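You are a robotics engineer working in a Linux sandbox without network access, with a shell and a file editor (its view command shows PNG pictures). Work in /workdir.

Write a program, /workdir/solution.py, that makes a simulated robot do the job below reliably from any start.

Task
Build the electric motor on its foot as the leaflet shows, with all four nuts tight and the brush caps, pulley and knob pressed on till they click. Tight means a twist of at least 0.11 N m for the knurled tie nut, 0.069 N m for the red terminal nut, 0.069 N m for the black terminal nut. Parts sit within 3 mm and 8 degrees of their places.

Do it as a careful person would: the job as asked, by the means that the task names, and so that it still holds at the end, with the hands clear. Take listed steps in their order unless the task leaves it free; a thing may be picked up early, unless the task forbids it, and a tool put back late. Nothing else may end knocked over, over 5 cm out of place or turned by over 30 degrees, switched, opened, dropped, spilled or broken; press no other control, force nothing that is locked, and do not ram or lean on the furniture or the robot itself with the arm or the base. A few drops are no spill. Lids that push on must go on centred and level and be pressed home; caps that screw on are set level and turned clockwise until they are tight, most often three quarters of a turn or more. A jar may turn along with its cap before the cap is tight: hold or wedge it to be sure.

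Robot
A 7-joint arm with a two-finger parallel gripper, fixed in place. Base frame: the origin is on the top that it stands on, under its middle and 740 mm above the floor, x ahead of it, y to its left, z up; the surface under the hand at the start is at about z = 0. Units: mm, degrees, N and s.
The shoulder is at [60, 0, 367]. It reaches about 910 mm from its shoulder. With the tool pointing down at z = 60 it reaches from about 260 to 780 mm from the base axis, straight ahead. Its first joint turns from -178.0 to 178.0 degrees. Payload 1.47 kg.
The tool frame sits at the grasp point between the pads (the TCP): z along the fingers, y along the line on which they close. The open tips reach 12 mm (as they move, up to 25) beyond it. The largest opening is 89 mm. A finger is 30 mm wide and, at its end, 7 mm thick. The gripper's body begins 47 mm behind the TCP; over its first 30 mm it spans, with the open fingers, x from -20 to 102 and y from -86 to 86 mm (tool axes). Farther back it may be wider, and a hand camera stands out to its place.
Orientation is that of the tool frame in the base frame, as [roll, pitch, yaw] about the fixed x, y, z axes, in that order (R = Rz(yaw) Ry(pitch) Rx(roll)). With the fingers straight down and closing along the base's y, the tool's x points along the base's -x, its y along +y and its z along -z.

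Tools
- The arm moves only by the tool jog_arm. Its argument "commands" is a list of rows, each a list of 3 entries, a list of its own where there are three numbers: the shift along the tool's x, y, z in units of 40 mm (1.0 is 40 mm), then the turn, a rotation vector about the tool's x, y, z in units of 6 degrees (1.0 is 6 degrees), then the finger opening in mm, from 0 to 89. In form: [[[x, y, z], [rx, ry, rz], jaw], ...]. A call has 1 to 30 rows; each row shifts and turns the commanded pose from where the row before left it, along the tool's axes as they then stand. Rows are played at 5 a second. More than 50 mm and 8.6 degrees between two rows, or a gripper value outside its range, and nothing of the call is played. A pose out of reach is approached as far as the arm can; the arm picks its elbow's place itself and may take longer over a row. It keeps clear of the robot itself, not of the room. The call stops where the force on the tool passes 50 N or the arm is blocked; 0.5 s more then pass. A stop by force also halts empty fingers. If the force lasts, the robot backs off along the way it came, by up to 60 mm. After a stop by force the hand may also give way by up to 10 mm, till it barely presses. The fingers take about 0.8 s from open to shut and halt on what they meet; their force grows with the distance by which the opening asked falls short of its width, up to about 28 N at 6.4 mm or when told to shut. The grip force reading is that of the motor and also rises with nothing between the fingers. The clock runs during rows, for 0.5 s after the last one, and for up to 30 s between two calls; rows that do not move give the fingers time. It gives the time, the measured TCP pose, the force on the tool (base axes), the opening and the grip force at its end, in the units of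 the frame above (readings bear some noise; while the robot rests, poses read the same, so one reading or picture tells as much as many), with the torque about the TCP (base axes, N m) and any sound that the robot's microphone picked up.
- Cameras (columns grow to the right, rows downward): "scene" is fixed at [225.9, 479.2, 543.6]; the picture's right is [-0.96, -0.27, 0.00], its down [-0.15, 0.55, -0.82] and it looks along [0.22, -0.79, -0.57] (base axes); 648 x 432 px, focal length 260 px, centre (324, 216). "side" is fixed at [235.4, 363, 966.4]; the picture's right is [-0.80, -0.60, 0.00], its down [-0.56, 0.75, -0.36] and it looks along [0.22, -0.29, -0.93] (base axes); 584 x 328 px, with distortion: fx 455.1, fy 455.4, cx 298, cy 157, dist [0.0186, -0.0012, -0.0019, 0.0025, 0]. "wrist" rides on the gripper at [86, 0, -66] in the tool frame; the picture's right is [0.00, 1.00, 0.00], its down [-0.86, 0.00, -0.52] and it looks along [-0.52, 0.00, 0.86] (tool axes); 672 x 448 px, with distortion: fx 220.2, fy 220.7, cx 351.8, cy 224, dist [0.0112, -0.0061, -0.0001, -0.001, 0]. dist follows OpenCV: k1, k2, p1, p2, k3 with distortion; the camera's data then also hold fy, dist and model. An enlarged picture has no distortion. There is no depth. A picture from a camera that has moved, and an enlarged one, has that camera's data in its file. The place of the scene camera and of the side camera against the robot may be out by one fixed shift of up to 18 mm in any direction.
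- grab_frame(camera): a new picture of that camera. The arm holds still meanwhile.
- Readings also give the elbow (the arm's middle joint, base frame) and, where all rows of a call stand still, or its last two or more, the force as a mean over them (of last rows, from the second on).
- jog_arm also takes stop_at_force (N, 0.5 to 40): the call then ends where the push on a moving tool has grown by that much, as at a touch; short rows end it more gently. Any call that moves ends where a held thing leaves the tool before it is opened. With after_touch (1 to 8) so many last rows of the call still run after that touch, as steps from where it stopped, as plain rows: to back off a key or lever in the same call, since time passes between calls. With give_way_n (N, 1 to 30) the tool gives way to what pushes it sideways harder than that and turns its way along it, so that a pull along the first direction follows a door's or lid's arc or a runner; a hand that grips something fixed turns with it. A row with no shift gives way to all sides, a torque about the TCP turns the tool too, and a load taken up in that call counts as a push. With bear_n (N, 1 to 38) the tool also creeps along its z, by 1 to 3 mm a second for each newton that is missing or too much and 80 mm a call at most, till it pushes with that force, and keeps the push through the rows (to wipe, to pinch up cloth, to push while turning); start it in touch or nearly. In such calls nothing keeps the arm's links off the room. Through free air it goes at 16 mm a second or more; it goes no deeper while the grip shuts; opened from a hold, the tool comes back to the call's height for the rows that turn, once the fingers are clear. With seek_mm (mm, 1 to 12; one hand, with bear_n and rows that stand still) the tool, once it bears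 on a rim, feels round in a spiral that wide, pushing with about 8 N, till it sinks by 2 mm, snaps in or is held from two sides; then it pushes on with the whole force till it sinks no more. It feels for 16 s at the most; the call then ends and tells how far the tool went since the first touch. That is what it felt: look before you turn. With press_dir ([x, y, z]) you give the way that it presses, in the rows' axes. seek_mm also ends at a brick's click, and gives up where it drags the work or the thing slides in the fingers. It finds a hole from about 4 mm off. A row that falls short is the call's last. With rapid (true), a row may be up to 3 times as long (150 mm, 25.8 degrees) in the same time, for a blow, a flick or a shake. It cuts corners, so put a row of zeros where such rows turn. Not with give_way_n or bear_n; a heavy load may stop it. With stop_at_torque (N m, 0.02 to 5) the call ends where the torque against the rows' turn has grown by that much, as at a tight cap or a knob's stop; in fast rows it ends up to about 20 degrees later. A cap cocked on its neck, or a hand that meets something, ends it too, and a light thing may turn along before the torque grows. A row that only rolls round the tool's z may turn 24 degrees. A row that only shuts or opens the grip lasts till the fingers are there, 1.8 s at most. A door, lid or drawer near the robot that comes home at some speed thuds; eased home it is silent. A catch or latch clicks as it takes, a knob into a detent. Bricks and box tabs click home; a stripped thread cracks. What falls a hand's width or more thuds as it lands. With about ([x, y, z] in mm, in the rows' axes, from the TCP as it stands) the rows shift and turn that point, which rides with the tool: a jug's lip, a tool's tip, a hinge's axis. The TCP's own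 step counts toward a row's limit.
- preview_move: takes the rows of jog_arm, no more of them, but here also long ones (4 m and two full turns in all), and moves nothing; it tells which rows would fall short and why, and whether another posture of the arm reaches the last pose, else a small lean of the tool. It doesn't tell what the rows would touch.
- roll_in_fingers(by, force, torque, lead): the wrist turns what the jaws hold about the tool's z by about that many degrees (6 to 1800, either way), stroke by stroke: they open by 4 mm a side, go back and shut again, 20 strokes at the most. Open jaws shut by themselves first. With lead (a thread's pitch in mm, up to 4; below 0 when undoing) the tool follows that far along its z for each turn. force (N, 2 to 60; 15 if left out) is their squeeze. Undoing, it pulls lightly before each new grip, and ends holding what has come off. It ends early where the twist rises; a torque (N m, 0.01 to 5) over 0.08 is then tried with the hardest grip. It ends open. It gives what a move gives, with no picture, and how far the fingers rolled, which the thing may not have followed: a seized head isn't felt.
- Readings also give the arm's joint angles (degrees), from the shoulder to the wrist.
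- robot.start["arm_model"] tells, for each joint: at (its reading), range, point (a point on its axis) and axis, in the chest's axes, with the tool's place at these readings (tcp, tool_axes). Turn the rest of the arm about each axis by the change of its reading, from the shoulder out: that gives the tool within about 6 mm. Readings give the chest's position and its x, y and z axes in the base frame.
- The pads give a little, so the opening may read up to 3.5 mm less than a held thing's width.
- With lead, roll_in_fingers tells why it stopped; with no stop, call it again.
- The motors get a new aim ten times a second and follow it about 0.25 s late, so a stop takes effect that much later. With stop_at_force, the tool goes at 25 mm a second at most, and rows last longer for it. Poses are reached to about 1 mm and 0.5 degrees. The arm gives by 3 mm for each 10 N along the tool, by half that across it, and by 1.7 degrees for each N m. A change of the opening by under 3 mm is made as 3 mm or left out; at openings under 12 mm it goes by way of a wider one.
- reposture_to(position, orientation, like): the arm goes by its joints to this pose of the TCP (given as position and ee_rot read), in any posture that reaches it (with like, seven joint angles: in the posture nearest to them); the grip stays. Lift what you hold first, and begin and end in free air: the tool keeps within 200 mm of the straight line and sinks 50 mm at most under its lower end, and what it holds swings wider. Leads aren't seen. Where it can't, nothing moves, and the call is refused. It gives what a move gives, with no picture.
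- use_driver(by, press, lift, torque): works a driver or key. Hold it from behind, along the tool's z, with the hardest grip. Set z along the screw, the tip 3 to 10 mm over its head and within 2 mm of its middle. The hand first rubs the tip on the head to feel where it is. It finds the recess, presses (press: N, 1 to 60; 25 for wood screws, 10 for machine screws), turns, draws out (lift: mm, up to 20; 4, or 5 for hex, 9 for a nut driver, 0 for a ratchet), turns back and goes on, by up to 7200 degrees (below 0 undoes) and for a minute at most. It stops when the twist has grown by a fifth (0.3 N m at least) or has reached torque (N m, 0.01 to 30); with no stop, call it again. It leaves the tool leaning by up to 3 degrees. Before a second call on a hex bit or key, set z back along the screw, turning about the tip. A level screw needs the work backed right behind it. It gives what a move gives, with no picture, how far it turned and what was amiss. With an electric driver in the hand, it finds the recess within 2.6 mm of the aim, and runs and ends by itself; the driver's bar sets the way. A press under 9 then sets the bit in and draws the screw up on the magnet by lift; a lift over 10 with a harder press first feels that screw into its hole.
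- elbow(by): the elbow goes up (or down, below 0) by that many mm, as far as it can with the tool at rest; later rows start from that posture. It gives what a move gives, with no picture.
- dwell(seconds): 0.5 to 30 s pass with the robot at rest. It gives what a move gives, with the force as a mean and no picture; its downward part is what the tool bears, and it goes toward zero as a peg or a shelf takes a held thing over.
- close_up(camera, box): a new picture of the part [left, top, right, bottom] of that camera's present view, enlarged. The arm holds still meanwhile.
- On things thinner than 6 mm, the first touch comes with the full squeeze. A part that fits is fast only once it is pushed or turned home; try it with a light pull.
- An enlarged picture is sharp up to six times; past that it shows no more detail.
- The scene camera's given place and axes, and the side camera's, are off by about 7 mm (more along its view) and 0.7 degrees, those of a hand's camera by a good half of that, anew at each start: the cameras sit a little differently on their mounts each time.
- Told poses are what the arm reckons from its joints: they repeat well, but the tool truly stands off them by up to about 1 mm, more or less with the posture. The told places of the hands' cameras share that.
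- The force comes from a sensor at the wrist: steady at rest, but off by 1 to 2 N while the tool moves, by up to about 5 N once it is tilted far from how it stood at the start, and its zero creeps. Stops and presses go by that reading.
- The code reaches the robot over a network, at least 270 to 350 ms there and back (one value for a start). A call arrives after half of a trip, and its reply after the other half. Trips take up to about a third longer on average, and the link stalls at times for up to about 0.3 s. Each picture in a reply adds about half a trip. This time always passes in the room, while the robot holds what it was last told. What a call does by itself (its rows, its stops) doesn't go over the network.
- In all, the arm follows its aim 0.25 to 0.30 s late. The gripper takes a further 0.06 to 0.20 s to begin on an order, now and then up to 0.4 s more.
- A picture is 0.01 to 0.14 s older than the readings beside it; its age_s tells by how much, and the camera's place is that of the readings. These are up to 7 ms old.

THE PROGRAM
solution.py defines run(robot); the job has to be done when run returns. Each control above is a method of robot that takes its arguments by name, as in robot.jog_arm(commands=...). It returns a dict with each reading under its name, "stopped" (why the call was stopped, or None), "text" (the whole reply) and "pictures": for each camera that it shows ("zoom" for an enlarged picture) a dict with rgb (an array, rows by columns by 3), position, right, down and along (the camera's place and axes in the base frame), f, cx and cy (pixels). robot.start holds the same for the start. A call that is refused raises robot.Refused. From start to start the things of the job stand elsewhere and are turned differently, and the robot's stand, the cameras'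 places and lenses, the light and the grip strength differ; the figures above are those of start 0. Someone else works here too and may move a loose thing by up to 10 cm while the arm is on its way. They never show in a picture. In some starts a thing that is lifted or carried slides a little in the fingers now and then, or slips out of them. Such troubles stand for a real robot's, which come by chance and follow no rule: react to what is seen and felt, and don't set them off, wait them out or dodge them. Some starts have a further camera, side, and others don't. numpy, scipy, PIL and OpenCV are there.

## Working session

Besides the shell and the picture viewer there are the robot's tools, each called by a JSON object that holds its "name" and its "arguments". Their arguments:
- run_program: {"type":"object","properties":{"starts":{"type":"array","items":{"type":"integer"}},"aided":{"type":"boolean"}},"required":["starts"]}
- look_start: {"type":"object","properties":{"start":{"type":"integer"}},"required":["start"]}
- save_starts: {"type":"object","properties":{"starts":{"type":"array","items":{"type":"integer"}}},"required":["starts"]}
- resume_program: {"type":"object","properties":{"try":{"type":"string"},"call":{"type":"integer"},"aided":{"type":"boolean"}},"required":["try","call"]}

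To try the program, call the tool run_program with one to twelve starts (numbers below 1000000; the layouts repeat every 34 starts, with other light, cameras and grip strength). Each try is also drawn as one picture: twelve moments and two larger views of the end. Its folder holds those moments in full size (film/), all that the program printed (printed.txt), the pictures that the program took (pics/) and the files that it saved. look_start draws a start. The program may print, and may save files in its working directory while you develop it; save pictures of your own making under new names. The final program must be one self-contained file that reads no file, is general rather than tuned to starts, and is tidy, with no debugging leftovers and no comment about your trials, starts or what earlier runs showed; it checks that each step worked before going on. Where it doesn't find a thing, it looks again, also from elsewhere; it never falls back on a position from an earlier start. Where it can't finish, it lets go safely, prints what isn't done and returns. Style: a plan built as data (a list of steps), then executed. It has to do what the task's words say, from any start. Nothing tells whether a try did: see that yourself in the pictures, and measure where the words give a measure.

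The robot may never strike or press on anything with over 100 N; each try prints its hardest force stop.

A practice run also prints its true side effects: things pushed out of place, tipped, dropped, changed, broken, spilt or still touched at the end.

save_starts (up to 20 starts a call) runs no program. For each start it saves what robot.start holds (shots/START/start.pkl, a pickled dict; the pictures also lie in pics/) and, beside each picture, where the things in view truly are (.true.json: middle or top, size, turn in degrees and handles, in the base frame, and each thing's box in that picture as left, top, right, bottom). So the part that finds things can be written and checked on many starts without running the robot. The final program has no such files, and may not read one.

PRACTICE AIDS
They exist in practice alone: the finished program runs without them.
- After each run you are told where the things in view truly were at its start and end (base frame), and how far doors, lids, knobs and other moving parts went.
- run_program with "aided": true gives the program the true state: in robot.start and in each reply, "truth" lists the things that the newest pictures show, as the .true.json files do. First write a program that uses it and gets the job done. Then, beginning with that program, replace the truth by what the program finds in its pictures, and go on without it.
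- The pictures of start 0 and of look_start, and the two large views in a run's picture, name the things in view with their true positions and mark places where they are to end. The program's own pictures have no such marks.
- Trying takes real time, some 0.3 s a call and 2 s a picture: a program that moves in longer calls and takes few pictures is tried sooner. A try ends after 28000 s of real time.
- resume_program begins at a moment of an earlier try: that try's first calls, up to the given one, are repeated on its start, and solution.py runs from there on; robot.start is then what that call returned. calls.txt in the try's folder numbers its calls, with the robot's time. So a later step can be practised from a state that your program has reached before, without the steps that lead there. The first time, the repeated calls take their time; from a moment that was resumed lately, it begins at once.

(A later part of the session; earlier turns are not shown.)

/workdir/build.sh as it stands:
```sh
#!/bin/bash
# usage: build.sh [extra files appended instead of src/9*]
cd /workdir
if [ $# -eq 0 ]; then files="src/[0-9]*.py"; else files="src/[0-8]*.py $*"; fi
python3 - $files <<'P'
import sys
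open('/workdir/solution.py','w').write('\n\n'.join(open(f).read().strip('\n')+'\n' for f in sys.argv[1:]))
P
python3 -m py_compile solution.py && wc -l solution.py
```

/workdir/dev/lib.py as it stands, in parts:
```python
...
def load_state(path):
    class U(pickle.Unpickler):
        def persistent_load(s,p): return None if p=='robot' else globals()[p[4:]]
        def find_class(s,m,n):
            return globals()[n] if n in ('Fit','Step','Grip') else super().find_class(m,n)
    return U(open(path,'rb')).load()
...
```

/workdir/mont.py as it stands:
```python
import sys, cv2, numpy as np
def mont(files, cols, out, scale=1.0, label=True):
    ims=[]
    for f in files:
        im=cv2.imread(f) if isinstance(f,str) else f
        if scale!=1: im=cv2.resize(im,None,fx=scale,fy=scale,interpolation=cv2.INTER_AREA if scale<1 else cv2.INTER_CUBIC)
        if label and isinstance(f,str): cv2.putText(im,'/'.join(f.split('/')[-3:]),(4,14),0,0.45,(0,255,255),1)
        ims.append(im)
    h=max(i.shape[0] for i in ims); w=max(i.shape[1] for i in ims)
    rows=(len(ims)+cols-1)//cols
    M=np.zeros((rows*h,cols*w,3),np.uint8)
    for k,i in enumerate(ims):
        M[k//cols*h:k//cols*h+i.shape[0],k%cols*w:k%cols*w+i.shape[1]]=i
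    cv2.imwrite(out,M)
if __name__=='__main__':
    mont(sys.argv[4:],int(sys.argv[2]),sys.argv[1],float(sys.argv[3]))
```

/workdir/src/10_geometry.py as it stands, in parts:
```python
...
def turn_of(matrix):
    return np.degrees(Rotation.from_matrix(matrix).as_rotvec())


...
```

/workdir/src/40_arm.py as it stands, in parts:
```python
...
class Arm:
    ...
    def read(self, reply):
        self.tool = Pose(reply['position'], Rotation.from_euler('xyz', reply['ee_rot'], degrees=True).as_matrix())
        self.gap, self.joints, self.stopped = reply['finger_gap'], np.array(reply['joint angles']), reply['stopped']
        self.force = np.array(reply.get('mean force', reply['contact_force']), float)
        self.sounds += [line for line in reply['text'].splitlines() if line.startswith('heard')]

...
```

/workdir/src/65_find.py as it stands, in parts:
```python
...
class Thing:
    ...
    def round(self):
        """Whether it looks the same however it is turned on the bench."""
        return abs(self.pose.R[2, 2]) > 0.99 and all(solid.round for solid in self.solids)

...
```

```bash
cd /workdir && for s in 209 213 1071 216 217 218 219 220; do echo "$s drops $(grep -c SAB runs/062_start$s/trace.txt) natural $(grep -c 'left the tool' runs/062_start$s/printed.txt)"; done; for s in 209 213 219; do echo == $s; grep -E "TROUBLE|EXAMINE|grip|SAB|stock|bear_n" runs/062_start$s/trace.txt | tail -n 60 | awk '/SAB|left the tool/{buf=""} {buf=buf"\n"$0} END{print buf}' | head -12 | cut -c1-220; done
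```

```text
209 drops 3 natural 0
213 drops 7 natural 3
1071 drops 3 natural 0
216 drops 4 natural 0
217 drops 5 natural 1
218 drops 7 natural 2
219 drops 1 natural 0
220 drops 4 natural 1
== 209

#732 t1632   EXAMINE brush plate True o077 views 3 clarity 0.74 at [76.57 60.4  18.8 ] lean 147.31 was [76.79 60.21 18.81] 147.24 paint 0.48
#732 t1632   grip none brush plate [77. 60. 19.]
#732 t1632   grip none brush plate [116.  66.  19.]
#732 t1632   grip none brush plate [114.  76.  19.]
#732 t1632   grip none brush plate [108.  85.  19.]
#732 t1632   grip none brush plate [101.  92.  19.]
#732 t1632   grip none brush plate [92. 97. 19.]
#732 t1632   grip none brush plate [ 82. 100.  19.]
#732 t1632   grip none brush plate [ 71. 100.  19.]
#732 t1632   grip none brush plate [61. 97. 19.]
#732 t1632 TROUBLE there is no room to take it in choose_slide slide_out set_part [76. 59. 88.] 40.4 None
== 213

#1411 t2674   EXAMINE brush cap True o180 views 3 clarity 0.74 at [-76.05 183.1    6.92] lean 90.0 was [-92.39 185.52   6.92] 90.0 paint 0.62
#1411 t2674   grip none brush cap [-76. 183.   7.]
#1411 t2674   grip none brush cap [-116.  188.    7.]
#1411 t2674   grip none brush cap [-96. 186.   7.]
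#1411 t2674   grip none brush cap [-95. 191.   7.]
#1411 t2674   grip none brush cap [-36. 188.   7.]
#1411 t2674   grip none brush cap [-58. 191.   7.]
#1411 t2674   grip none brush cap [-56. 186.   7.]
#1411 t2674   grip none brush cap [-96. 181.   7.]
#1411 t2674   grip none brush cap [-116.  178.    7.]
#1411 t2674 TROUBLE there is no room to take it in choose_slide slide_out set_part [-86. 184.  69.] 39.9 None
== 219

#483 t1064   EXAMINE brass spacer True o041 views 3 clarity 0.73 at [-341.37 -164.78    6.82] lean 90.0 was [-341.35 -164.89    6.82] 90.0 paint 0.61
#483 t1064   grip none brass spacer [-341. -165.    7.]
#483 t1064   grip none brass spacer [-344. -185.    7.]
#483 t1064   grip none brass spacer [-347. -204.    7.]
#483 t1064   grip none brass spacer [-339. -145.    7.]
#483 t1064   grip none brass spacer [-336. -125.    7.]
#483 t1064   grip none brass spacer [-339. -185.    7.]
#483 t1064   grip none brass spacer [-336. -204.    7.]
#483 t1064   grip none brass spacer [-344. -145.    7.]
#483 t1064   grip none brass spacer [-347. -125.    7.]
#483 t1064 TROUBLE there is no room to take it in choose_slide slide_out set_part [-312. -135.  118.] 40.0 None
```

```bash
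cd /workdir && rm -rf src_bak9 && cp -r src src_bak9 && ./build.sh && cp solution.py solution_063.py && grep -c "SAB\|trace.txt" solution.py
```

```text
2234 solution.py
0
```

{"name": "run_program", "arguments": {"starts": [221,222,223,224,225,226]}}

```text
start 221: the program ran to its end; ended at 2314 s after 965 calls; force stops 0; side effects: none; picture: runs/063_start221/film.png
truly, at the start (base frame, mm): steel spacer middle [539.0, 413.0, 6.0], turned -66.0 degrees; brass spacer middle [642.0, 115.0, 8.0], turned 91.0 degrees; steel spacer middle [490.0, 31.0, 6.0], turned -16.0 degrees; brass spacer middle [666.0, 387.0, 8.0], turned -157.0 degrees; field core middle [631.0, 244.0, 9.0], turned -158.0 degrees; field coil middle [521.0, 279.0, 22.0], turned 132.0 degrees; motor armature middle [796.0, 285.0, 43.0], turned 142.0 degrees; brush plate middle [321.0, 43.0, 15.0], turned -109.0 degrees; carbon brush middle [742.0, 214.0, 16.0], turned -114.0 degrees; carbon brush middle [727.0, 179.0, 16.0], turned -114.0 degrees; copper switch wheel middle [195.0, 32.0, 6.0], turned 66.0 degrees; knurled tie nut middle [393.0, -92.0, 5.0], turned -83.0 degrees; knurled tie nut middle [548.0, 23.0, 5.0], turned -180.0 degrees; brush cap middle [383.0, 355.0, 8.0], turned 109.0 degrees; brush cap middle [467.0, -28.0, 8.0], turned 40.0 degrees; teal motor pulley middle [380.0, -172.0, 7.0], turned 31.0 degrees
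truly, at the end (base frame, mm): steel spacer middle [464.0, 114.0, 20.0], turned -95.0 degrees; brass spacer middle [523.0, 174.0, 52.0], turned 102.0 degrees; steel spacer middle [523.0, 174.0, 20.0], turned 84.0 degrees; brass spacer middle [463.0, 114.0, 52.0], turned -167.0 degrees; field core middle [502.0, 135.0, 35.0], turned -135.0 degrees; field coil middle [522.0, 114.0, 36.0], turned 45.0 degrees; motor armature middle [493.0, 144.0, 59.0], turned 132.0 degrees; brush plate middle [493.0, 144.0, 65.0], turned -135.0 degrees; carbon brush middle [483.0, 153.0, 68.0], turned -163.0 degrees; carbon brush middle [502.0, 134.0, 68.0], turned 164.0 degrees; copper switch wheel middle [422.0, 147.0, 23.0], turned 46.0 degrees; knurled tie nut middle [463.0, 114.0, 68.0], turned -73.0 degrees; knurled tie nut middle [523.0, 173.0, 68.0], turned -175.0 degrees; brush cap middle [484.0, 153.0, 75.0], turned 19.0 degrees; brush cap middle [502.0, 135.0, 74.0], turned 1.0 degrees; teal motor pulley middle [493.0, 144.0, 99.0], turned 71.0 degrees
The brass spacer: it is not where it was.
The motor is built.

start 222: the program ran to its end; ended at 3152 s after 1415 calls; force stops 0; side effects: none; picture: runs/063_start222/film.png
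truly, at the start (base frame, mm): steel spacer middle [426.0, 388.0, 6.0], turned -178.0 degrees; brass spacer middle [296.0, 436.0, 8.0], turned 43.0 degrees; steel spacer middle [269.0, 169.0, 6.0], turned 62.0 degrees; brass spacer middle [528.0, 137.0, 8.0], turned 38.0 degrees; field core middle [285.0, 283.0, 9.0], turned 85.0 degrees; field coil middle [372.0, 349.0, 22.0], turned 83.0 degrees; motor armature middle [184.0, 267.0, 43.0], turned 22.0 degrees; brush plate middle [652.0, 391.0, 15.0], turned 16.0 degrees; carbon brush middle [254.0, 378.0, 16.0], turned 2.0 degrees; carbon brush middle [292.0, 380.0, 16.0], turned 2.0 degrees; copper switch wheel middle [645.0, 232.0, 6.0], turned 170.0 degrees; knurled tie nut middle [593.0, 68.0, 5.0], turned 95.0 degrees; knurled tie nut middle [484.0, 135.0, 5.0], turned -103.0 degrees; brush cap middle [774.0, 243.0, 8.0], turned -120.0 degrees; brush cap middle [531.0, 92.0, 8.0], turned -117.0 degrees; teal motor pulley middle [701.0, 189.0, 7.0], turned 20.0 degrees
truly, at the end (base frame, mm): steel spacer middle [459.0, 297.0, 20.0], turned 141.0 degrees; brass spacer middle [543.0, 296.0, 52.0], turned -17.0 degrees; steel spacer middle [543.0, 297.0, 20.0], turned 52.0 degrees; brass spacer middle [459.0, 297.0, 52.0], turned -12.0 degrees; field core middle [500.0, 309.0, 35.0], turned 0.0 degrees; field coil middle [500.0, 338.0, 36.0], turned 180.0 degrees; motor armature middle [500.0, 297.0, 59.0], turned -18.0 degrees; brush plate middle [500.0, 297.0, 65.0], turned 0.0 degrees; copper switch wheel middle [548.0, 245.0, 23.0], turned 120.0 degrees; knurled tie nut middle [542.0, 297.0, 68.0], turned 96.0 degrees; knurled tie nut middle [458.0, 297.0, 68.0], turned -102.0 degrees; brush cap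 middle [500.0, 284.0, 75.0], turned -51.0 degrees; brush cap middle [500.0, 310.0, 74.0], turned 22.0 degrees; teal motor pulley middle [500.0, 297.0, 99.0], turned 29.0 degrees; cream switch knob middle [548.0, 245.0, 36.0], turned 83.0 degrees; red terminal nut middle [442.0, 245.0, 25.0], turned -104.0 degrees
The brush cap: a move ended early (the held thing left the tool).
A look is left out: the way is blocked.
A look is left out: the way is blocked.
The black nut: a move ended early (stopped in row 6: the held thing left the tool).
The red nut: a move ended early (the held thing left the tool).
The motor is built.

start 223: the program ran to its end; ended at 2355 s after 923 calls; force stops 0; side effects: none; picture: runs/063_start223/film.png
truly, at the start (base frame, mm): steel spacer middle [347.0, 408.0, 6.0], turned -141.0 degrees; brass spacer middle [347.0, 171.0, 8.0], turned 115.0 degrees; steel spacer middle [484.0, 216.0, 6.0], turned 59.0 degrees; brass spacer middle [241.0, 352.0, 8.0], turned 150.0 degrees; field core middle [99.0, 274.0, 9.0], turned 101.0 degrees; field coil middle [277.0, 215.0, 22.0], turned -137.0 degrees; motor armature middle [404.0, 317.0, 43.0], turned -103.0 degrees; brush plate middle [614.0, 428.0, 15.0], turned 6.0 degrees; carbon brush middle [308.0, 282.0, 16.0], turned 34.0 degrees; carbon brush middle [339.0, 303.0, 16.0], turned 34.0 degrees; copper switch wheel middle [660.0, 262.0, 6.0], turned -22.0 degrees; knurled tie nut middle [572.0, 175.0, 5.0], turned 116.0 degrees; knurled tie nut middle [599.0, 236.0, 5.0], turned 115.0 degrees; brush cap middle [506.0, 392.0, 8.0], turned 47.0 degrees; brush cap middle [719.0, 435.0, 8.0], turned -89.0 degrees; teal motor pulley middle [729.0, 328.0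, 7.0], turned 40.0 degrees
truly, at the end (base frame, mm): steel spacer middle [543.0, 297.0, 20.0], turned -161.0 degrees; brass spacer middle [459.0, 297.0, 52.0], turned 125.0 degrees; steel spacer middle [459.0, 297.0, 20.0], turned -1.0 degrees; brass spacer middle [542.0, 297.0, 52.0], turned 160.0 degrees; field core middle [500.0, 310.0, 35.0], turned 0.0 degrees; field coil middle [500.0, 338.0, 36.0], turned -180.0 degrees; motor armature middle [500.0, 297.0, 59.0], turned -113.0 degrees; brush plate middle [501.0, 297.0, 65.0], turned 0.0 degrees; copper switch wheel middle [548.0, 245.0, 23.0], turned -71.0 degrees; knurled tie nut middle [542.0, 297.0, 68.0], turned 106.0 degrees; knurled tie nut middle [458.0, 297.0, 68.0], turned 131.0 degrees; brush cap middle [501.0, 310.0, 74.0], turned 67.0 degrees; brush cap middle [501.0, 284.0, 74.0], turned -29.0 degrees; teal motor pulley middle [500.0, 297.0, 99.0], turned 39.0 degrees; cream switch knob middle [548.0, 245.0, 36.0], turned -26.0 degrees; red terminal nut middle [442.0, 245.0, 25.0], turned -151.0 degrees
The motor is built.

start 224: the program ran to its end; ended at 2626 s after 1085 calls; force stops 0; side effects: none; picture: runs/063_start224/film.png
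truly, at the start (base frame, mm): steel spacer middle [3.0, 475.0, 6.0], turned 75.0 degrees; brass spacer middle [200.0, 167.0, 8.0], turned -76.0 degrees; steel spacer middle [314.0, 223.0, 6.0], turned -33.0 degrees; brass spacer middle [454.0, 171.0, 8.0], turned 57.0 degrees; field core middle [224.0, 307.0, 9.0], turned -160.0 degrees; field coil middle [60.0, 253.0, 22.0], turned -100.0 degrees; motor armature middle [340.0, 419.0, 18.0], turned -2.0 degrees; brush plate middle [544.0, 228.0, 15.0], turned 37.0 degrees; copper switch wheel middle [314.0, 423.0, 6.0], turned 86.0 degrees; knurled tie nut middle [429.0, 76.0, 5.0], turned 160.0 degrees; knurled tie nut middle [538.0, 50.0, 5.0], turned -166.0 degrees; brush cap middle [650.0, 377.0, 8.0], turned 35.0 degrees; brush cap middle [651.0, 435.0, 8.0], turned -26.0 degrees; teal motor pulley middle [323.0, 160.0, 7.0], turned -171.0 degrees; cream switch knob middle [245.0, 163.0, 7.0], turned 34.0 degrees; red terminal nut middle [416.0, 161.0, 6.0], turned -94.0 degrees
truly, at the end (base frame, mm): steel spacer middle [443.0, 297.0, 20.0], turned 15.0 degrees; brass spacer middle [442.0, 296.0, 52.0], turned -57.0 degrees; steel spacer middle [358.0, 297.0, 20.0], turned -34.0 degrees; brass spacer middle [358.0, 297.0, 52.0], turned 87.0 degrees; field core middle [401.0, 310.0, 35.0], turned 0.0 degrees; field coil middle [401.0, 338.0, 36.0], turned -180.0 degrees; motor armature middle [400.0, 297.0, 59.0], turned -81.0 degrees; brush plate middle [400.0, 296.0, 65.0], turned 0.0 degrees; copper switch wheel middle [448.0, 245.0, 23.0], turned 116.0 degrees; knurled tie nut middle [358.0, 297.0, 68.0], turned 172.0 degrees; knurled tie nut middle [442.0, 297.0, 68.0], turned -155.0 degrees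; brush cap middle [400.0, 309.0, 74.0], turned 96.0 degrees; brush cap middle [400.0, 283.0, 74.0], turned 25.0 degrees; teal motor pulley middle [400.0, 297.0, 99.0], turned -161.0 degrees; cream switch knob middle [448.0, 245.0, 36.0], turned 13.0 degrees; red terminal nut middle [342.0, 245.0, 25.0], turned -70.0 degrees
The armature: the fingers met something.
The armature: the way is blocked.
The armature: the way is blocked.
The motor is built.

start 225: the program ran to its end; ended at 2315 s after 983 calls; force stops 0; side effects: none; picture: runs/063_start225/film.png
truly, at the start (base frame, mm): steel spacer middle [567.0, 83.0, 6.0], turned -136.0 degrees; brass spacer middle [431.0, 179.0, 8.0], turned 149.0 degrees; steel spacer middle [304.0, 274.0, 6.0], turned -93.0 degrees; brass spacer middle [546.0, 419.0, 8.0], turned -78.0 degrees; field core middle [322.0, 174.0, 9.0], turned -98.0 degrees; field coil middle [284.0, 355.0, 22.0], turned -91.0 degrees; motor armature middle [344.0, 52.0, 43.0], turned 8.0 degrees; brush plate middle [669.0, 287.0, 15.0], turned 22.0 degrees; carbon brush middle [263.0, 433.0, 16.0], turned -18.0 degrees; carbon brush middle [299.0, 422.0, 16.0], turned -18.0 degrees; copper switch wheel middle [498.0, 440.0, 6.0], turned 169.0 degrees; knurled tie nut middle [617.0, 438.0, 5.0], turned -173.0 degrees; knurled tie nut middle [688.0, 376.0, 5.0], turned 170.0 degrees; brush cap middle [423.0, 217.0, 8.0], turned 146.0 degrees; brush cap middle [513.0, 211.0, 8.0], turned 30.0 degrees; teal motor pulley middle [496.0, 157.0, 7.0], turned -32.0 degrees
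truly, at the end (base frame, mm): steel spacer middle [492.0, 297.0, 20.0], turned -116.0 degrees; brass spacer middle [408.0, 296.0, 52.0], turned 108.0 degrees; steel spacer middle [408.0, 297.0, 20.0], turned -104.0 degrees; brass spacer middle [492.0, 296.0, 52.0], turned -99.0 degrees; field core middle [450.0, 309.0, 35.0], turned 0.0 degrees; field coil middle [451.0, 338.0, 36.0], turned 0.0 degrees; motor armature middle [450.0, 297.0, 59.0], turned 38.0 degrees; brush plate middle [450.0, 296.0, 65.0], turned 0.0 degrees; copper switch wheel middle [498.0, 245.0, 23.0], turned 99.0 degrees; knurled tie nut middle [408.0, 297.0, 68.0], turned 156.0 degrees; knurled tie nut middle [492.0, 297.0, 68.0], turned 150.0 degrees; brush cap middle [450.0, 309.0, 75.0], turned 146.0 degrees; brush cap middle [450.0, 283.0, 74.0], turned 10.0 degrees; teal motor pulley middle [450.0, 297.0, 99.0], turned -12.0 degrees; cream switch knob middle [498.0, 245.0, 36.0], turned 63.0 degrees; red terminal nut middle [392.0, 245.0, 25.0], turned 135.0 degrees
The tie nut: the fingers did not close on it.
The motor is built.

start 226: the program ran to its end; ended at 2370 s after 960 calls; force stops 0; side effects: none; picture: runs/063_start226/film.png
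truly, at the start (base frame, mm): steel spacer middle [321.0, 427.0, 6.0], turned 24.0 degrees; brass spacer middle [354.0, 377.0, 8.0], turned 19.0 degrees; steel spacer middle [345.0, 344.0, 6.0], turned 175.0 degrees; brass spacer middle [383.0, 205.0, 8.0], turned 126.0 degrees; field core middle [389.0, 106.0, 9.0], turned 95.0 degrees; field coil middle [226.0, 102.0, 22.0], turned -35.0 degrees; motor armature middle [258.0, 194.0, 43.0], turned -12.0 degrees; brush plate middle [553.0, 393.0, 15.0], turned -12.0 degrees; carbon brush middle [272.0, 300.0, 16.0], turned -28.0 degrees; carbon brush middle [305.0, 283.0, 16.0], turned -28.0 degrees; copper switch wheel middle [740.0, 462.0, 6.0], turned 134.0 degrees; knurled tie nut middle [718.0, 292.0, 5.0], turned 86.0 degrees; knurled tie nut middle [406.0, 436.0, 5.0], turned -47.0 degrees; brush cap middle [275.0, 345.0, 8.0], turned 5.0 degrees; brush cap middle [692.0, 439.0, 8.0], turned 34.0 degrees; teal motor pulley middle [605.0, 63.0, 7.0], turned -132.0 degrees
truly, at the end (base frame, mm): steel spacer middle [492.0, 297.0, 20.0], turned 15.0 degrees; brass spacer middle [492.0, 297.0, 52.0], turned -71.0 degrees; steel spacer middle [408.0, 297.0, 20.0], turned -175.0 degrees; brass spacer middle [408.0, 297.0, 52.0], turned 96.0 degrees; field core middle [450.0, 310.0, 35.0], turned 0.0 degrees; field coil middle [450.0, 338.0, 36.0], turned 0.0 degrees; motor armature middle [450.0, 297.0, 59.0], turned -12.0 degrees; brush plate middle [450.0, 297.0, 65.0], turned 0.0 degrees; copper switch wheel middle [498.0, 245.0, 23.0], turned 145.0 degrees; knurled tie nut middle [492.0, 297.0, 68.0], turned 75.0 degrees; knurled tie nut middle [408.0, 297.0, 68.0], turned -62.0 degrees; brush cap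 middle [450.0, 310.0, 75.0], turned 14.0 degrees; brush cap middle [450.0, 284.0, 75.0], turned 95.0 degrees; teal motor pulley middle [450.0, 297.0, 99.0], turned -102.0 degrees; cream switch knob middle [498.0, 245.0, 36.0], turned 114.0 degrees; red terminal nut middle [392.0, 245.0, 25.0], turned 25.0 degrees
The red nut: it is not where it was.
The motor is built.
```

```bash
cd /workdir; echo == 217; grep -E "TROUBLE|EXAMINE|grip|SAB|stock|bear_n" runs/062_start217/trace.txt | awk '/SAB drop pulley/{p=1} p' | head -16 | cut -c1-200; echo == 220;  grep -E "STEP|TROUBLE|EXAMINE|grip|SAB|stock|bear_n|gauge" runs/062_start220/trace.txt | awk '/STEP 11/{p=1} p' | head -24 | cut -c1-220; echo == 216;  grep -E "STEP|TROUBLE|EXAMINE|grip|SAB|stock|bear_n|gauge" runs/062_start216/trace.txt | awk '/STEP 11/{p=1} p' | grep -v "grip none" | head -20 | cut -c1-200
```

```text
== 217
#1001 t1965 SAB drop pulley [  5.  23. 123.]
#1001 t1965 TROUBLE the arm was held up on its way in _carry2 insert set_part [  5.  23. 150.] 17.6 None
#1019 t1991 stock missing [] low [('pulley', [8.0, 37.0, 57.0], 176)]
#1031 t2036   EXAMINE pulley True o133 views 3 clarity 0.7 at [10.81 38.68 52.51] lean 29.16 was [ 7.82 37.33 57.12] 175.8 paint 0.52
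#1031 t2036   grip none pulley [11. 39. 53.]
#1031 t2036   grip pulley at [-4. 76. 53.] tilt 29 lean 31 world 60 twist -45 margin 3 touch 9.25 play 14 PARK [-60. 140.   4.] tilt 0 fall 4.02
#1037 t2068    play {'bear_n': 4} part [-2.91 75.58 66.5 ] F [ 0.3 -0.9 -0.4] gap 0.0 None 
#1054 t2095 stock missing ['pulley'] low []
#1126 t2206 stock missing ['pulley'] low []
#1198 t2328 stock missing [] low [('pulley', [43.0, 46.0, 58.0], 83)]
#1210 t2379   EXAMINE pulley False o136 views 3 clarity 0.23 at [42.93 45.57 57.57] lean 83.46 was [42.93 45.57 57.57] 83.46 paint 0.11
#1226 t2416 stock missing [] low [('pulley', [31.0, 40.0, 55.0], 92)]
#1238 t2457   EXAMINE pulley False o139 views 3 clarity 0.17 at [31.13 40.26 55.04] lean 92.35 was [31.13 40.26 55.04] 92.35 paint 0.05
#1254 t2495 stock missing ['pulley'] low []
#1254 t2495 TROUBLE it is not to be seen in locate set_part carry_out [102. -16. 330.] 88.9 None
#1328 t2606 stock missing ['pulley'] low []
== 220
#738 t1466 STEP 11 carbon brush sounds 
#750 t1488   EXAMINE carbon brush True o096 views 3 clarity 0.42 at [-135.75  129.31    3.  ] lean 90.0 was [-137.27  130.53    2.91] 90.0 paint 0.73
#750 t1488   grip carbon brush at [-136.  129.    3.] tilt 90 lean 90 world 0 twist 130 margin 6 touch 20.25 play 14 PARK [ -72. -137.    3.] tilt 90 fall 0.03
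#759 t1519 TROUBLE a move ended early (stopped in row 2: the held thing left the tool) in hindrance go close_on [-140.  141.   28.] 0.0 stopped in row 2: the held thing left the tool; the commanded pose is now the measur
#777 t1546 stock missing [] low [('brush block', [-150.0, 87.0, 0.0], 0), ('carbon brush', [-138.0, 130.0, 3.0], 90)]
#789 t1569   EXAMINE carbon brush True o100 views 3 clarity 0.51 at [-138.8   129.96    0.99] lean 90.0 was [-137.6   129.99    3.  ] 90.0 paint 0.77
#789 t1569   grip carbon brush at [-139.  130.    1.] tilt 90 lean 90 world 0 twist 130 margin 6 touch 20.25 play 7 PARK [ -72. -137.    3.] tilt 90 fall 0.0
#799 t1600 TROUBLE the fingers did not close on it in close_on pick set_part [-143.  142.   28.] 0.0 None
#881 t1706 stock missing [] low [('brush block', [-150.0, 87.0, 0.0], 0), ('carbon brush', [-141.0, 131.0, 1.0], 90)]
#893 t1730   EXAMINE carbon brush False o104 views 3 clarity 0.34 at [-140.76  131.29    0.99] lean 90.0 was [-140.76  131.29    0.99] 90.0 paint 0.5
#909 t1760 stock missing [] low [('brush block', [-150.0, 87.0, 0.0], 0), ('carbon brush', [-0.0, 53.0, 17.0], 89)]
#921 t1795   EXAMINE carbon brush False o107 views 3 clarity 0.28 at [-0.08 52.69 17.43] lean 89.05 was [-0.08 52.69 17.43] 89.05 paint 0.23
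#1001 t1909 stock missing ['carbon brush'] low [('brush block', [-150.0, 87.0, 0.0], 0)]
#1077 t2036 stock missing [] low [('brush block', [-150.0, 87.0, 0.0], 0), ('carbon brush', [29.0, 57.0, 37.0], 180)]
#1089 t2086   EXAMINE carbon brush False o110 views 3 clarity 0.3 at [29.33 57.28 36.59] lean 179.56 was [29.33 57.28 36.59] 179.56 paint 0.21
#1105 t2121 stock missing [] low [('brush block', [-150.0, 87.0, 0.0], 0), ('carbon brush', [-19.0, 57.0, 37.0], 178)]
#1117 t2163   EXAMINE carbon brush True o113 views 3 clarity 0.45 at [-24.75  59.1   34.34] lean 171.64 was [-19.12  56.61  37.12] 177.64 paint 0.0
#1117 t2163   grip none carbon brush [-25.  59.  34.]
#1117 t2163   grip carbon brush at [-0. 91. 34.] tilt 172 lean 153 world 35 twist 26 margin 6 touch 6.5 play 14 PARK [ -47. -141.    4.] tilt 90 fall 1.49
#1139 t2229 stock missing [] low [('brush block', [-150.0, 87.0, 0.0], 0), ('carbon brush', [215.0, 13.0, 3.0], 90)]
#1151 t2251   EXAMINE carbon brush False o116 views 3 clarity 0.0 at [214.93  13.19   2.91] lean 90.0 was [214.93  13.19   2.91] 90.0 paint 0.0
#1167 t2280 stock missing ['switch wheel'] low [('brush block', [-150.0, 87.0, 0.0], 0), ('carbon brush', [17.0, 55.0, 38.0], 179)]
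#1179 t2315   EXAMINE carbon brush False o119 views 3 clarity 0.0 at [16.96 55.25 37.8 ] lean 179.02 was [16.96 55.25 37.8 ] 179.02 paint 0.0
#1259 t2433 stock missing ['carbon brush'] low [('brush block', [-150.0, 87.0, 0.0], 0)]
== 216
#678 t1303 STEP 11 carbon brush sounds 
#678 t1303   grip carbon brush at [-178.  132.    4.] tilt 0 lean 0 world 0 twist 3 margin 12 touch 10.0 play 14
#691 t1327 SAB drop carbon brush [-38.  31. 128.]
#691 t1327 TROUBLE the arm was held up on its way in _carry2 insert set_part [-40.  24. 167.] 0.0 None
#709 t1352 stock missing [] low [('brush cap', [-50.0, 115.0, 0.0], 0), ('carbon brush', [137.0, 30.0, 3.0], 90)]
#721 t1375   EXAMINE carbon brush False o093 views 3 clarity 0.0 at [136.78  30.06   2.91] lean 90.0 was [136.78  30.06   2.91] 90.0 paint 0.0
#737 t1407 stock missing [] low [('brush cap', [-50.0, 115.0, 0.0], 0), ('carbon brush', [-1.0, 53.0, 17.0], 90)]
#749 t1445   EXAMINE carbon brush True o096 views 3 clarity 0.47 at [ 6.26 43.72 24.97] lean 90.0 was [-1.13 53.05 16.62] 89.83 paint 0.0
#749 t1445 TROUBLE there is no room to take it in choose_slide slide_out set_part [-14.  53.  95.] 40.2 None
#767 t1491 stock missing [] low [('brush cap', [-50.0, 115.0, 0.0], 0), ('carbon brush', [16.0, 32.0, 66.0], 178)]
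#779 t1534   EXAMINE carbon brush False o099 views 3 clarity 0.0 at [16.   32.38 66.2 ] lean 178.26 was [16.   32.38 66.2 ] 178.26 paint 0.54
#795 t1570 stock missing ['carbon brush'] low [('brush cap', [-50.0, 115.0, 0.0], 0)]
#871 t1688 stock missing [] low [('brush cap', [-50.0, 115.0, 0.0], 0), ('carbon brush', [51.0, 59.0, 3.0], 90)]
#883 t1738   EXAMINE carbon brush False o102 views 3 clarity 0.0 at [51.47 58.53  2.92] lean 90.26 was [51.47 58.53  2.92] 90.26 paint 0.29
#963 t1859 stock missing [] low [('brush cap', [-50.0, 115.0, 0.0], 0), ('carbon brush', [-46.0, 44.0, 14.0], 1)]
#975 t1911   EXAMINE carbon brush True o105 views 3 clarity 0.72 at [-45.51  44.16  13.83] lean 0.0 was [-45.89  44.08  13.58] 0.99 paint 0.41
#975 t1911   grip carbon brush at [-77.  69.  14.] tilt 0 lean 0 world 0 twist 0 margin 12 touch 10.0 play 14
#981 t1940    play {'bear_n': 4} part [-81.3   68.63  37.3 ] F [-0.4 -0.5 -0.6] gap 0.0 None ['heard: thud']
#998 t1966 stock missing [] low [('brush cap', [-50.0, 115.0, 0.0], 0), ('carbon brush', [6.0, 31.0, 43.0], 91)]
#1010 t2008   EXAMINE carbon brush True o108 views 3 clarity 0.73 at [ 4.5  29.74 42.14] lean 83.85 was [ 5.91 30.51 43.22] 91.34 paint 0.4
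```

```bash
cd /workdir; diff -r src src_bak9 && cmp solution.py solution_063.py && echo "clean, unchanged"; grep -E "STEP|TROUBLE|EXAMINE|grip|SAB|stock|bear_n|gauge|fit" runs/062_start220/trace.txt | awk '/STEP 10/{p=1} /STEP 11/{exit} p' | cut -c1-200 | head -30; ls runs/062_start220/o | sed -n 90,104p
```

```text
clean, unchanged
#677 t1353 STEP 10 carbon brush sounds 
#689 t1373   EXAMINE carbon brush False o086 views 3 clarity 0.0 at [-131.53   91.3     4.  ] lean 0.0 was [-131.53   91.3     4.  ] 0.0 paint 0.0
#705 t1404 stock missing [] low [('brush block', [-150.0, 87.0, 0.0], 0), ('carbon brush', [-168.0, 82.0, 4.0], 0), ('carbon brush', [-137.0, 131.0, 3.0], 90)]
#717 t1427   EXAMINE carbon brush True o089 views 3 clarity 0.57 at [-169.44   81.75    3.78] lean 10.22 was [-168.46   82.32    4.  ] 0.0 paint 0.47
#717 t1427   grip carbon brush at [-169.   82.    4.] tilt 10 lean 0 world 10 twist 1 margin 12 touch 10.0 play 14
#721 t1436   fit pick o090 sup 0.77 n 57 d [-0.18 -0.31  0.  ] [ 0.   -0.    0.08]
#725 t1443   fit pick o091 sup 0.5 n 23 d [-0.36 -0.48  0.  ] [-0.    0.   -0.39]
#730 t1451   gauge carry carbon brush o092 rise 0.0 clarity 0.58 
#738 t1466   gauge check carbon brush o093 rise 0.5 clarity 0.62 
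090_carbon_brush_pick.jpg
091_carbon_brush_pick.jpg
092_carbon_brush_carry.jpg
093_carbon_brush_check.jpg
094_carbon_brush_examine.jpg
095_carbon_brush_examine.jpg
096_carbon_brush_examine.jpg
097_carbon_brush_pick.jpg
098_carbon_brush_examine.jpg
099_carbon_brush_examine.jpg
100_carbon_brush_examine.jpg
101_carbon_brush_pick.jpg
102_carbon_brush_examine.jpg
103_carbon_brush_examine.jpg
104_carbon_brush_examine.jpg
```

```bash
cd /workdir && python3 mont.py v/m.png 4 0.6 runs/062_start220/o/09[4-9]*.jpg runs/062_start220/o/10[01]*.jpg && sed -n '/STEP 11/,/#799/p' runs/062_start220/trace.txt | grep -E "play|fit" | cut -c1-200
```

```text
#750 t1488   grip carbon brush at [-136.  129.    3.] tilt 90 lean 90 world 0 twist 130 margin 6 touch 20.25 play 14 PARK [ -72. -137.    3.] tilt 90 fall 0.03
#754 t1508   fit pick o097 sup 0.79 n 95 d [1.79 0.83 0.  ] [ 0.   -0.   -0.66]
#757 t1516    play {'stop_at_force': 3} part [-138.89  139.89   24.3 ] F [ 0.5 -0.6 -0.1] gap 20.0 None 
#759 t1519    play {} part [-140.02  140.6    28.2 ] F [ 0.42 -0.55  2.12] gap 0.0 stopped in row 2: the held t 
#789 t1569   grip carbon brush at [-139.  130.    1.] tilt 90 lean 90 world 0 twist 130 margin 6 touch 20.25 play 7 PARK [ -72. -137.    3.] tilt 90 fall 0.0
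#793 t1588   fit pick o101 sup 0.81 n 95 d [2.32 0.45 0.  ] [-0.   -0.   -0.26]
#796 t1596    play {'stop_at_force': 3} part [-141.78  141.24   23.7 ] F [ 0.5 -0.4 -0.1] gap 12.9 None 
```

View /workdir/v/m.png

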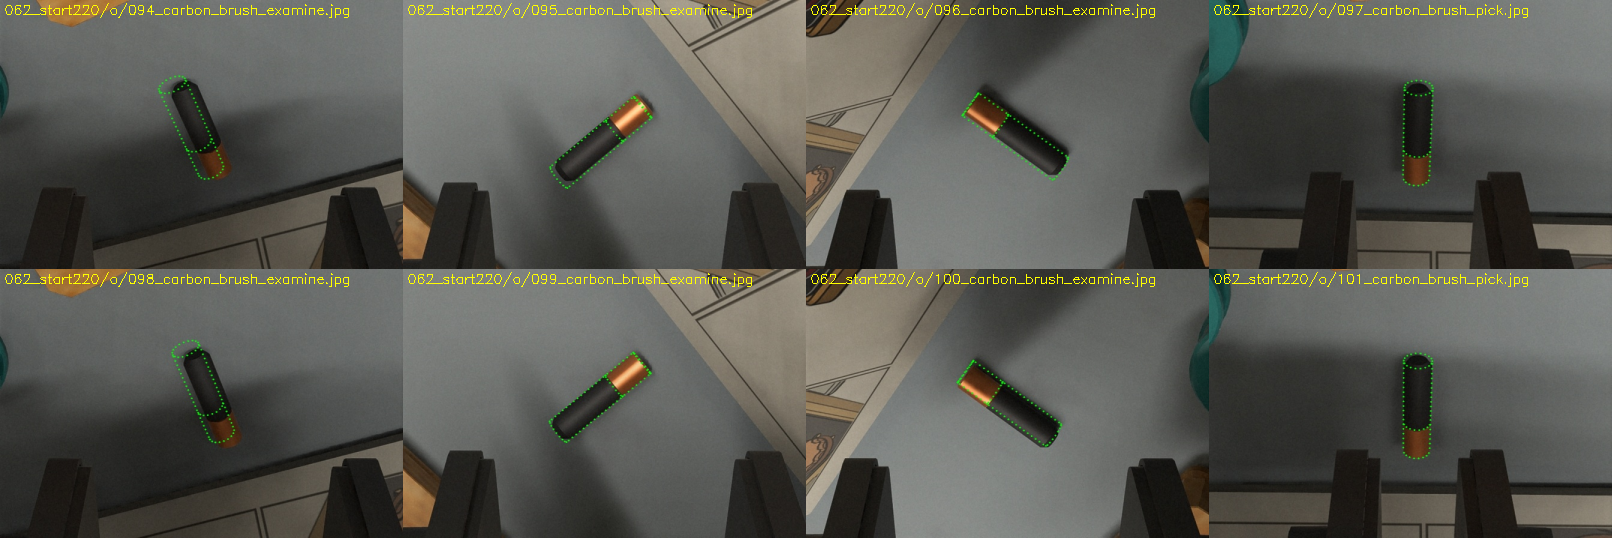

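```bash
cd /workdir && python3 - <<'E'
exec(open('/workdir/dev/lib.py').read())
d=load_state('runs/062_start220/examine_100.pkl'); print('foot',d['foot'].p,d['foot'].lean)
s=load_state('runs/062_start220/stock_1.pkl'); print('mount',s['mount'].p,turn_of(s['mount'].R))
import glob
for p in sorted(glob.glob('runs/0[56]*/stock_1.pkl')):
    s=load_state(p); print(p[5:18],s['foot'].p.round(1),round(s['foot'].lean,2),s['mount'].p.round(1),turn_of(s['mount'].R).round(2))
E
grep -nE "^#?(75[5-9]|79[4-9])\b" runs/062_start220/calls_full.txt | cut -c1-260; sed -n 60,103p src/50_foot.py
```

```text
foot [491.88 143.49   0.  ] 0.0
mount [-1.88 -1.54 -4.17] [ 0.2  -0.12 -0.05]
051_start192/ [449.  296.8   0. ] 0.0 [ 2.5 -3.1 -6.4] [ 0.08 -0.16 -0.1 ]
051_start193/ [400.4 247.    0. ] 0.0 [-1.   1.3 -1.5] [-0.18  0.21  0.25]
051_start194/ [450.4 296.3   0. ] 0.0 [ 1.3  3.2 -4.2] [ 0.17  0.18 -0.08]
051_start195/ [494.6 143.2   0. ] 0.0 [-4.4 -2.8  0.2] [0.17 0.28 0.36]
051_start196/ [492.8  73.8   0. ] 0.0 [ 2.3  0.3 -6.1] [0.39 0.06 0.08]
051_start197/ [ 297.3 -450.1    0. ] 0.0 [-0.1  4.3  2.5] [ 0.16  0.09 -0.09]
051_start198/ [297.3 299.7   0. ] 0.0 [-4.1  1.  -5. ] [-0.08  0.35 -0.43]
051_start199/ [ 450.  -246.9    0. ] 0.0 [-1.   1.6  1.2] [-0.31  0.06  0.13]
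052_start200/ [499.8 296.4   0. ] 0.0 [  0.7  -0.6 -11.2] [ 0.04 -0.2   0.05]
052_start201/ [492.8  71.7   0. ] 0.0 [2.8 2.3 2.4] [ 0.7  -0.18  0.24]
052_start202/ [ 246.8 -449.4    0. ] 0.0 [1.  2.1 5.2] [0.59 0.15 0.33]
052_start203/ [400.3 196.4   0. ] 0.0 [ 1.5  1.7 -6. ] [ 0.09  0.55 -0.55]
052_start204/ [492.6  72.5   0. ] 0.0 [ 2.1  1.5 -3.1] [0.48 0.22 0.21]
052_start205/ [ 450.1 -152.9    0. ] 0.0 [-5.1  0.  -0.9] [0.33 0.04 0.06]
052_start206/ [ 564.  -144.3    0. ] 0.0 [ 3.2 -0.   1.4] [-0.1   0.11  0.24]
052_start207/ [297.7 399.7   0. ] 0.0 [2.8 1.  2.5] [0.02 0.08 0.1 ]
053_start204/ [492.6  72.5   0. ] 0.0 [ 2.1  1.5 -3.1] [0.48 0.22 0.21]
059_start1005 [499.9 296.4   0. ] 0.0 [  1.8   1.2 -12.9] [-0.41  0.08 -0.49]
059_start1013 [ 297.5 -450.1    0. ] 0.0 [ 5.6 -1.8 -5.7] [-0.07 -0.35  0.51]
059_start1033 [399.9 246.4   0. ] 0.0 [ 2.8 -2.3 -3.7] [-0.4  -0.27 -0.18]
059_start1053 [400.8 197.3   0. ] 0.0 [-1.9  1.8  3.5] [-0.02  0.16 -0.11]
059_start1055 [ 450.2 -152.9    0. ] 0.0 [ 1.6 -3.3 -2.5] [ 0.11  0.29 -0.22]
059_start1089 [ 449.5 -153.     0. ] 0.0 [-0.2 -3.6  3. ] [ 0.11 -0.13  0.07]
059_start1090 [ 562.6 -144.4    0. ] 0.0 [  1.2   1.4 -11.9] [-0.24  0.06 -0.04]
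059_start1099 [499.7 297.6   0. ] 0.0 [-0.3 -1.9 -1. ] [-0.49  0.06 -0.24]
060_start1004 [500.3 297.    0. ] 0.0 [ 0.1 -2.5  4.4] [ 0.14  0.12 -0.14]
060_start1022 [ 563.  -144.7    0. ] 0.0 [2.6 0.8 1.2] [-0.27  0.33 -0.48]
060_start1032 [ 493.1 -143.5    0. ] 0.0 [-0.1  5.3 -1.5] [0.06 0.08 0.44]
060_start1035 [500.3 297.2   0. ] 0.0 [-2.2 -1.8  6.3] [ 0.14 -0.11 -0.38]
060_start1044 [450.3 297.6   0. ] 0.0 [-2.7  2.5 -3.2] [ 0.15  0.34 -0.07]
060_start1058 [449.4 296.8   0. ] 0.0 [-2.8 -1.6 -2.8] [0.14 0.31 0.21]
060_start1071 [492.9 143.4   0. ] 0.0 [ 1.6 -0.5  5.2] [ 0.21  0.22 -0.1 ]
060_start1083 [ 450.5 -246.8    0. ] 0.0 [ 0.  -0.   3.1] [ 0.16  0.01 -0.  ]
061_start208/ [450.3 297.2   0. ] 0.0 [-1.   1.7 -7.2] [ 0.3  -0.03  0.58]
061_start209/ [493.2  72.9   0. ] 0.0 [ 5.1 -3.6  5.2] [ 0.11  0.15 -0.07]
061_start210/ [500.  296.7   0. ] 0.0 [ 4.2 -2.3 -0.1] [ 0.37 -0.53  0.04]
061_start211/ [450.1 246.6   0. ] 0.0 [-0.3  0.3  0.8] [-0.07  0.01 -0.27]
061_start212/ [500.4 247.2   0. ] 0.0 [ 1.6  2.1 -5.3] [0.03 0.52 0.16]
061_start213/ [500.2 246.6   0. ] 0.0 [ 3.5  3.5 -1.8] [ 0.14 -0.07 -0.13]
061_start214/ [492.9  71.6   0. ] 0.0 [ 1.5  3.5 -1. ] [-0.37 -0.09  0.15]
061_start215/ [499.7 298.2   0. ] 0.0 [ 0.4 -1.3  0.4] [-0.12  0.3  -0.29]
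062_start1071 [492.9 143.4   0. ] 0.0 [ 1.8 -0.4  5.2] [ 0.23  0.18 -0.04]
062_start209/ [493.1  72.9   0. ] 0.0 [ 5.1 -3.3  4.9] [ 0.16  0.16 -0.09]
062_start213/ [500.2 246.6   0. ] 0.0 [ 3.4  3.5 -1.7] [ 0.15 -0.04 -0.22]
062_start216/ [ 492.9 -143.7    0. ] 0.0 [-0.3  3.9 -9. ] [ 0.24 -0.12  0.2 ]
062_start217/ [399.4 247.    0. ] 0.0 [-1.1 -1.4 -0.4] [ 0.16 -0.19  0.38]
062_start218/ [450.1 297.1   0. ] 0.0 [-0.2  2.5 -9.1] [ 0.04 -0.03 -0.04]
062_start219/ [499.6 297.5   0. ] 0.0 [-5.7 -0.4  4.6] [ 0.23  0.36 -0.21]
062_start220/ [491.9 143.5   0. ] 0.0 [-1.9 -1.5 -4.2] [ 0.2  -0.12 -0.05]
1354:#755 jog_arm {'commands': 2}
1356:#756 jog_arm {'commands': 10, 'stop_at_force': 6}
1358:#757 jog_arm {'commands': 9, 'stop_at_force': 3}
1360:#758 jog_arm {'commands': 3}
1362:#759 jog_arm {'commands': 2}
1424:#794 jog_arm {'commands': 2}
1426:#795 jog_arm {'commands': 10, 'stop_at_force': 6}
1428:#796 jog_arm {'commands': 9, 'stop_at_force': 3}
1430:#797 jog_arm {'commands': 3}
1432:#798 jog_arm {'commands': 3}
1434:#799 jog_arm {'commands': 2}


def find_holes(view, foot, screens=()):
    """The foot's holes that the picture shows near their expected places: their points and pixels."""
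    patch = with_z(lattice(*[np.arange(-5.5, 5.6, 0.25)] * 2), 0)
    radius = np.linalg.norm(patch, axis=-1)
    centres = foot(FOOT_HOLES)
    clear = ~hidden(centres, view.eye, [(foot, FOOT[3:])] + view.screens + list(screens), 2.0)
    for _ in range(2):
        pixels = view.project(centres[:, None, None] + patch)
        rgb = view.sample(pixels).astype(float)
        wood = rgb[..., 0] - rgb[..., 2]
        ground = np.median(wood[:, radius > 4], 1)[:, None, None]
        peak = np.percentile(wood[:, radius < 4], 93, 1)[:, None, None]
        share = (wood - ground) / np.maximum(peak - ground, 1)
        spot = np.clip(2 * share - 0.5, 0, 1) * (radius < 4.5)
        area = spot.sum((1, 2))
        centres = centres + (spot[..., None] * patch).sum((1, 2)) / np.maximum(area, 1)[:, None]
    good = (clear & view.holds(pixels).all((1, 2)) & ((peak - ground).ravel() > 9) & (np.abs(area / 16 - 12.5) < 5)
            & (np.percentile(share[:, radius > 4], 97, 1) < 0.4))
    return FOOT_HOLES[good], view.project(centres[good])


def fit_foot(views, foot, mount):
    """Fits the foot's place and the camera's mount to the holes. Also gives how many holes agree in each view."""
    state = vec(mount.p, turn_of(mount.R), foot.p[:2], foot.yaw)
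    usual = np.array([5, 5, 10, 0.5, 0.5, 0.5])

    def poses(x):
        return flat(x[6], x[7], 0, x[8]), Pose(x[:3], turn(x[3:6]))

    def misses(x, sightings):
        place, seat = poses(x)
        return [(view.project(place(points), view.told * seat) - pixels) / view.scale(place.p)
                for view, (points, pixels) in zip(views, sightings)]

    for rough in (True, False):
        foot, mount = poses(state)
        for view in views:
            view.camera = view.told * mount
        sightings = [find_holes(view, lay_on_holes(view, foot) if rough else foot) for view in views]
        state = least_squares(lambda x: vec(np.vstack(misses(x, sightings)).ravel(), 0.6 * x[:6] / usual),
                              state, loss='soft_l1', f_scale=0.4).x
    return *poses(state), [int((np.linalg.norm(miss, axis=1) < 0.9).sum()) for miss in misses(state, sightings)]
```

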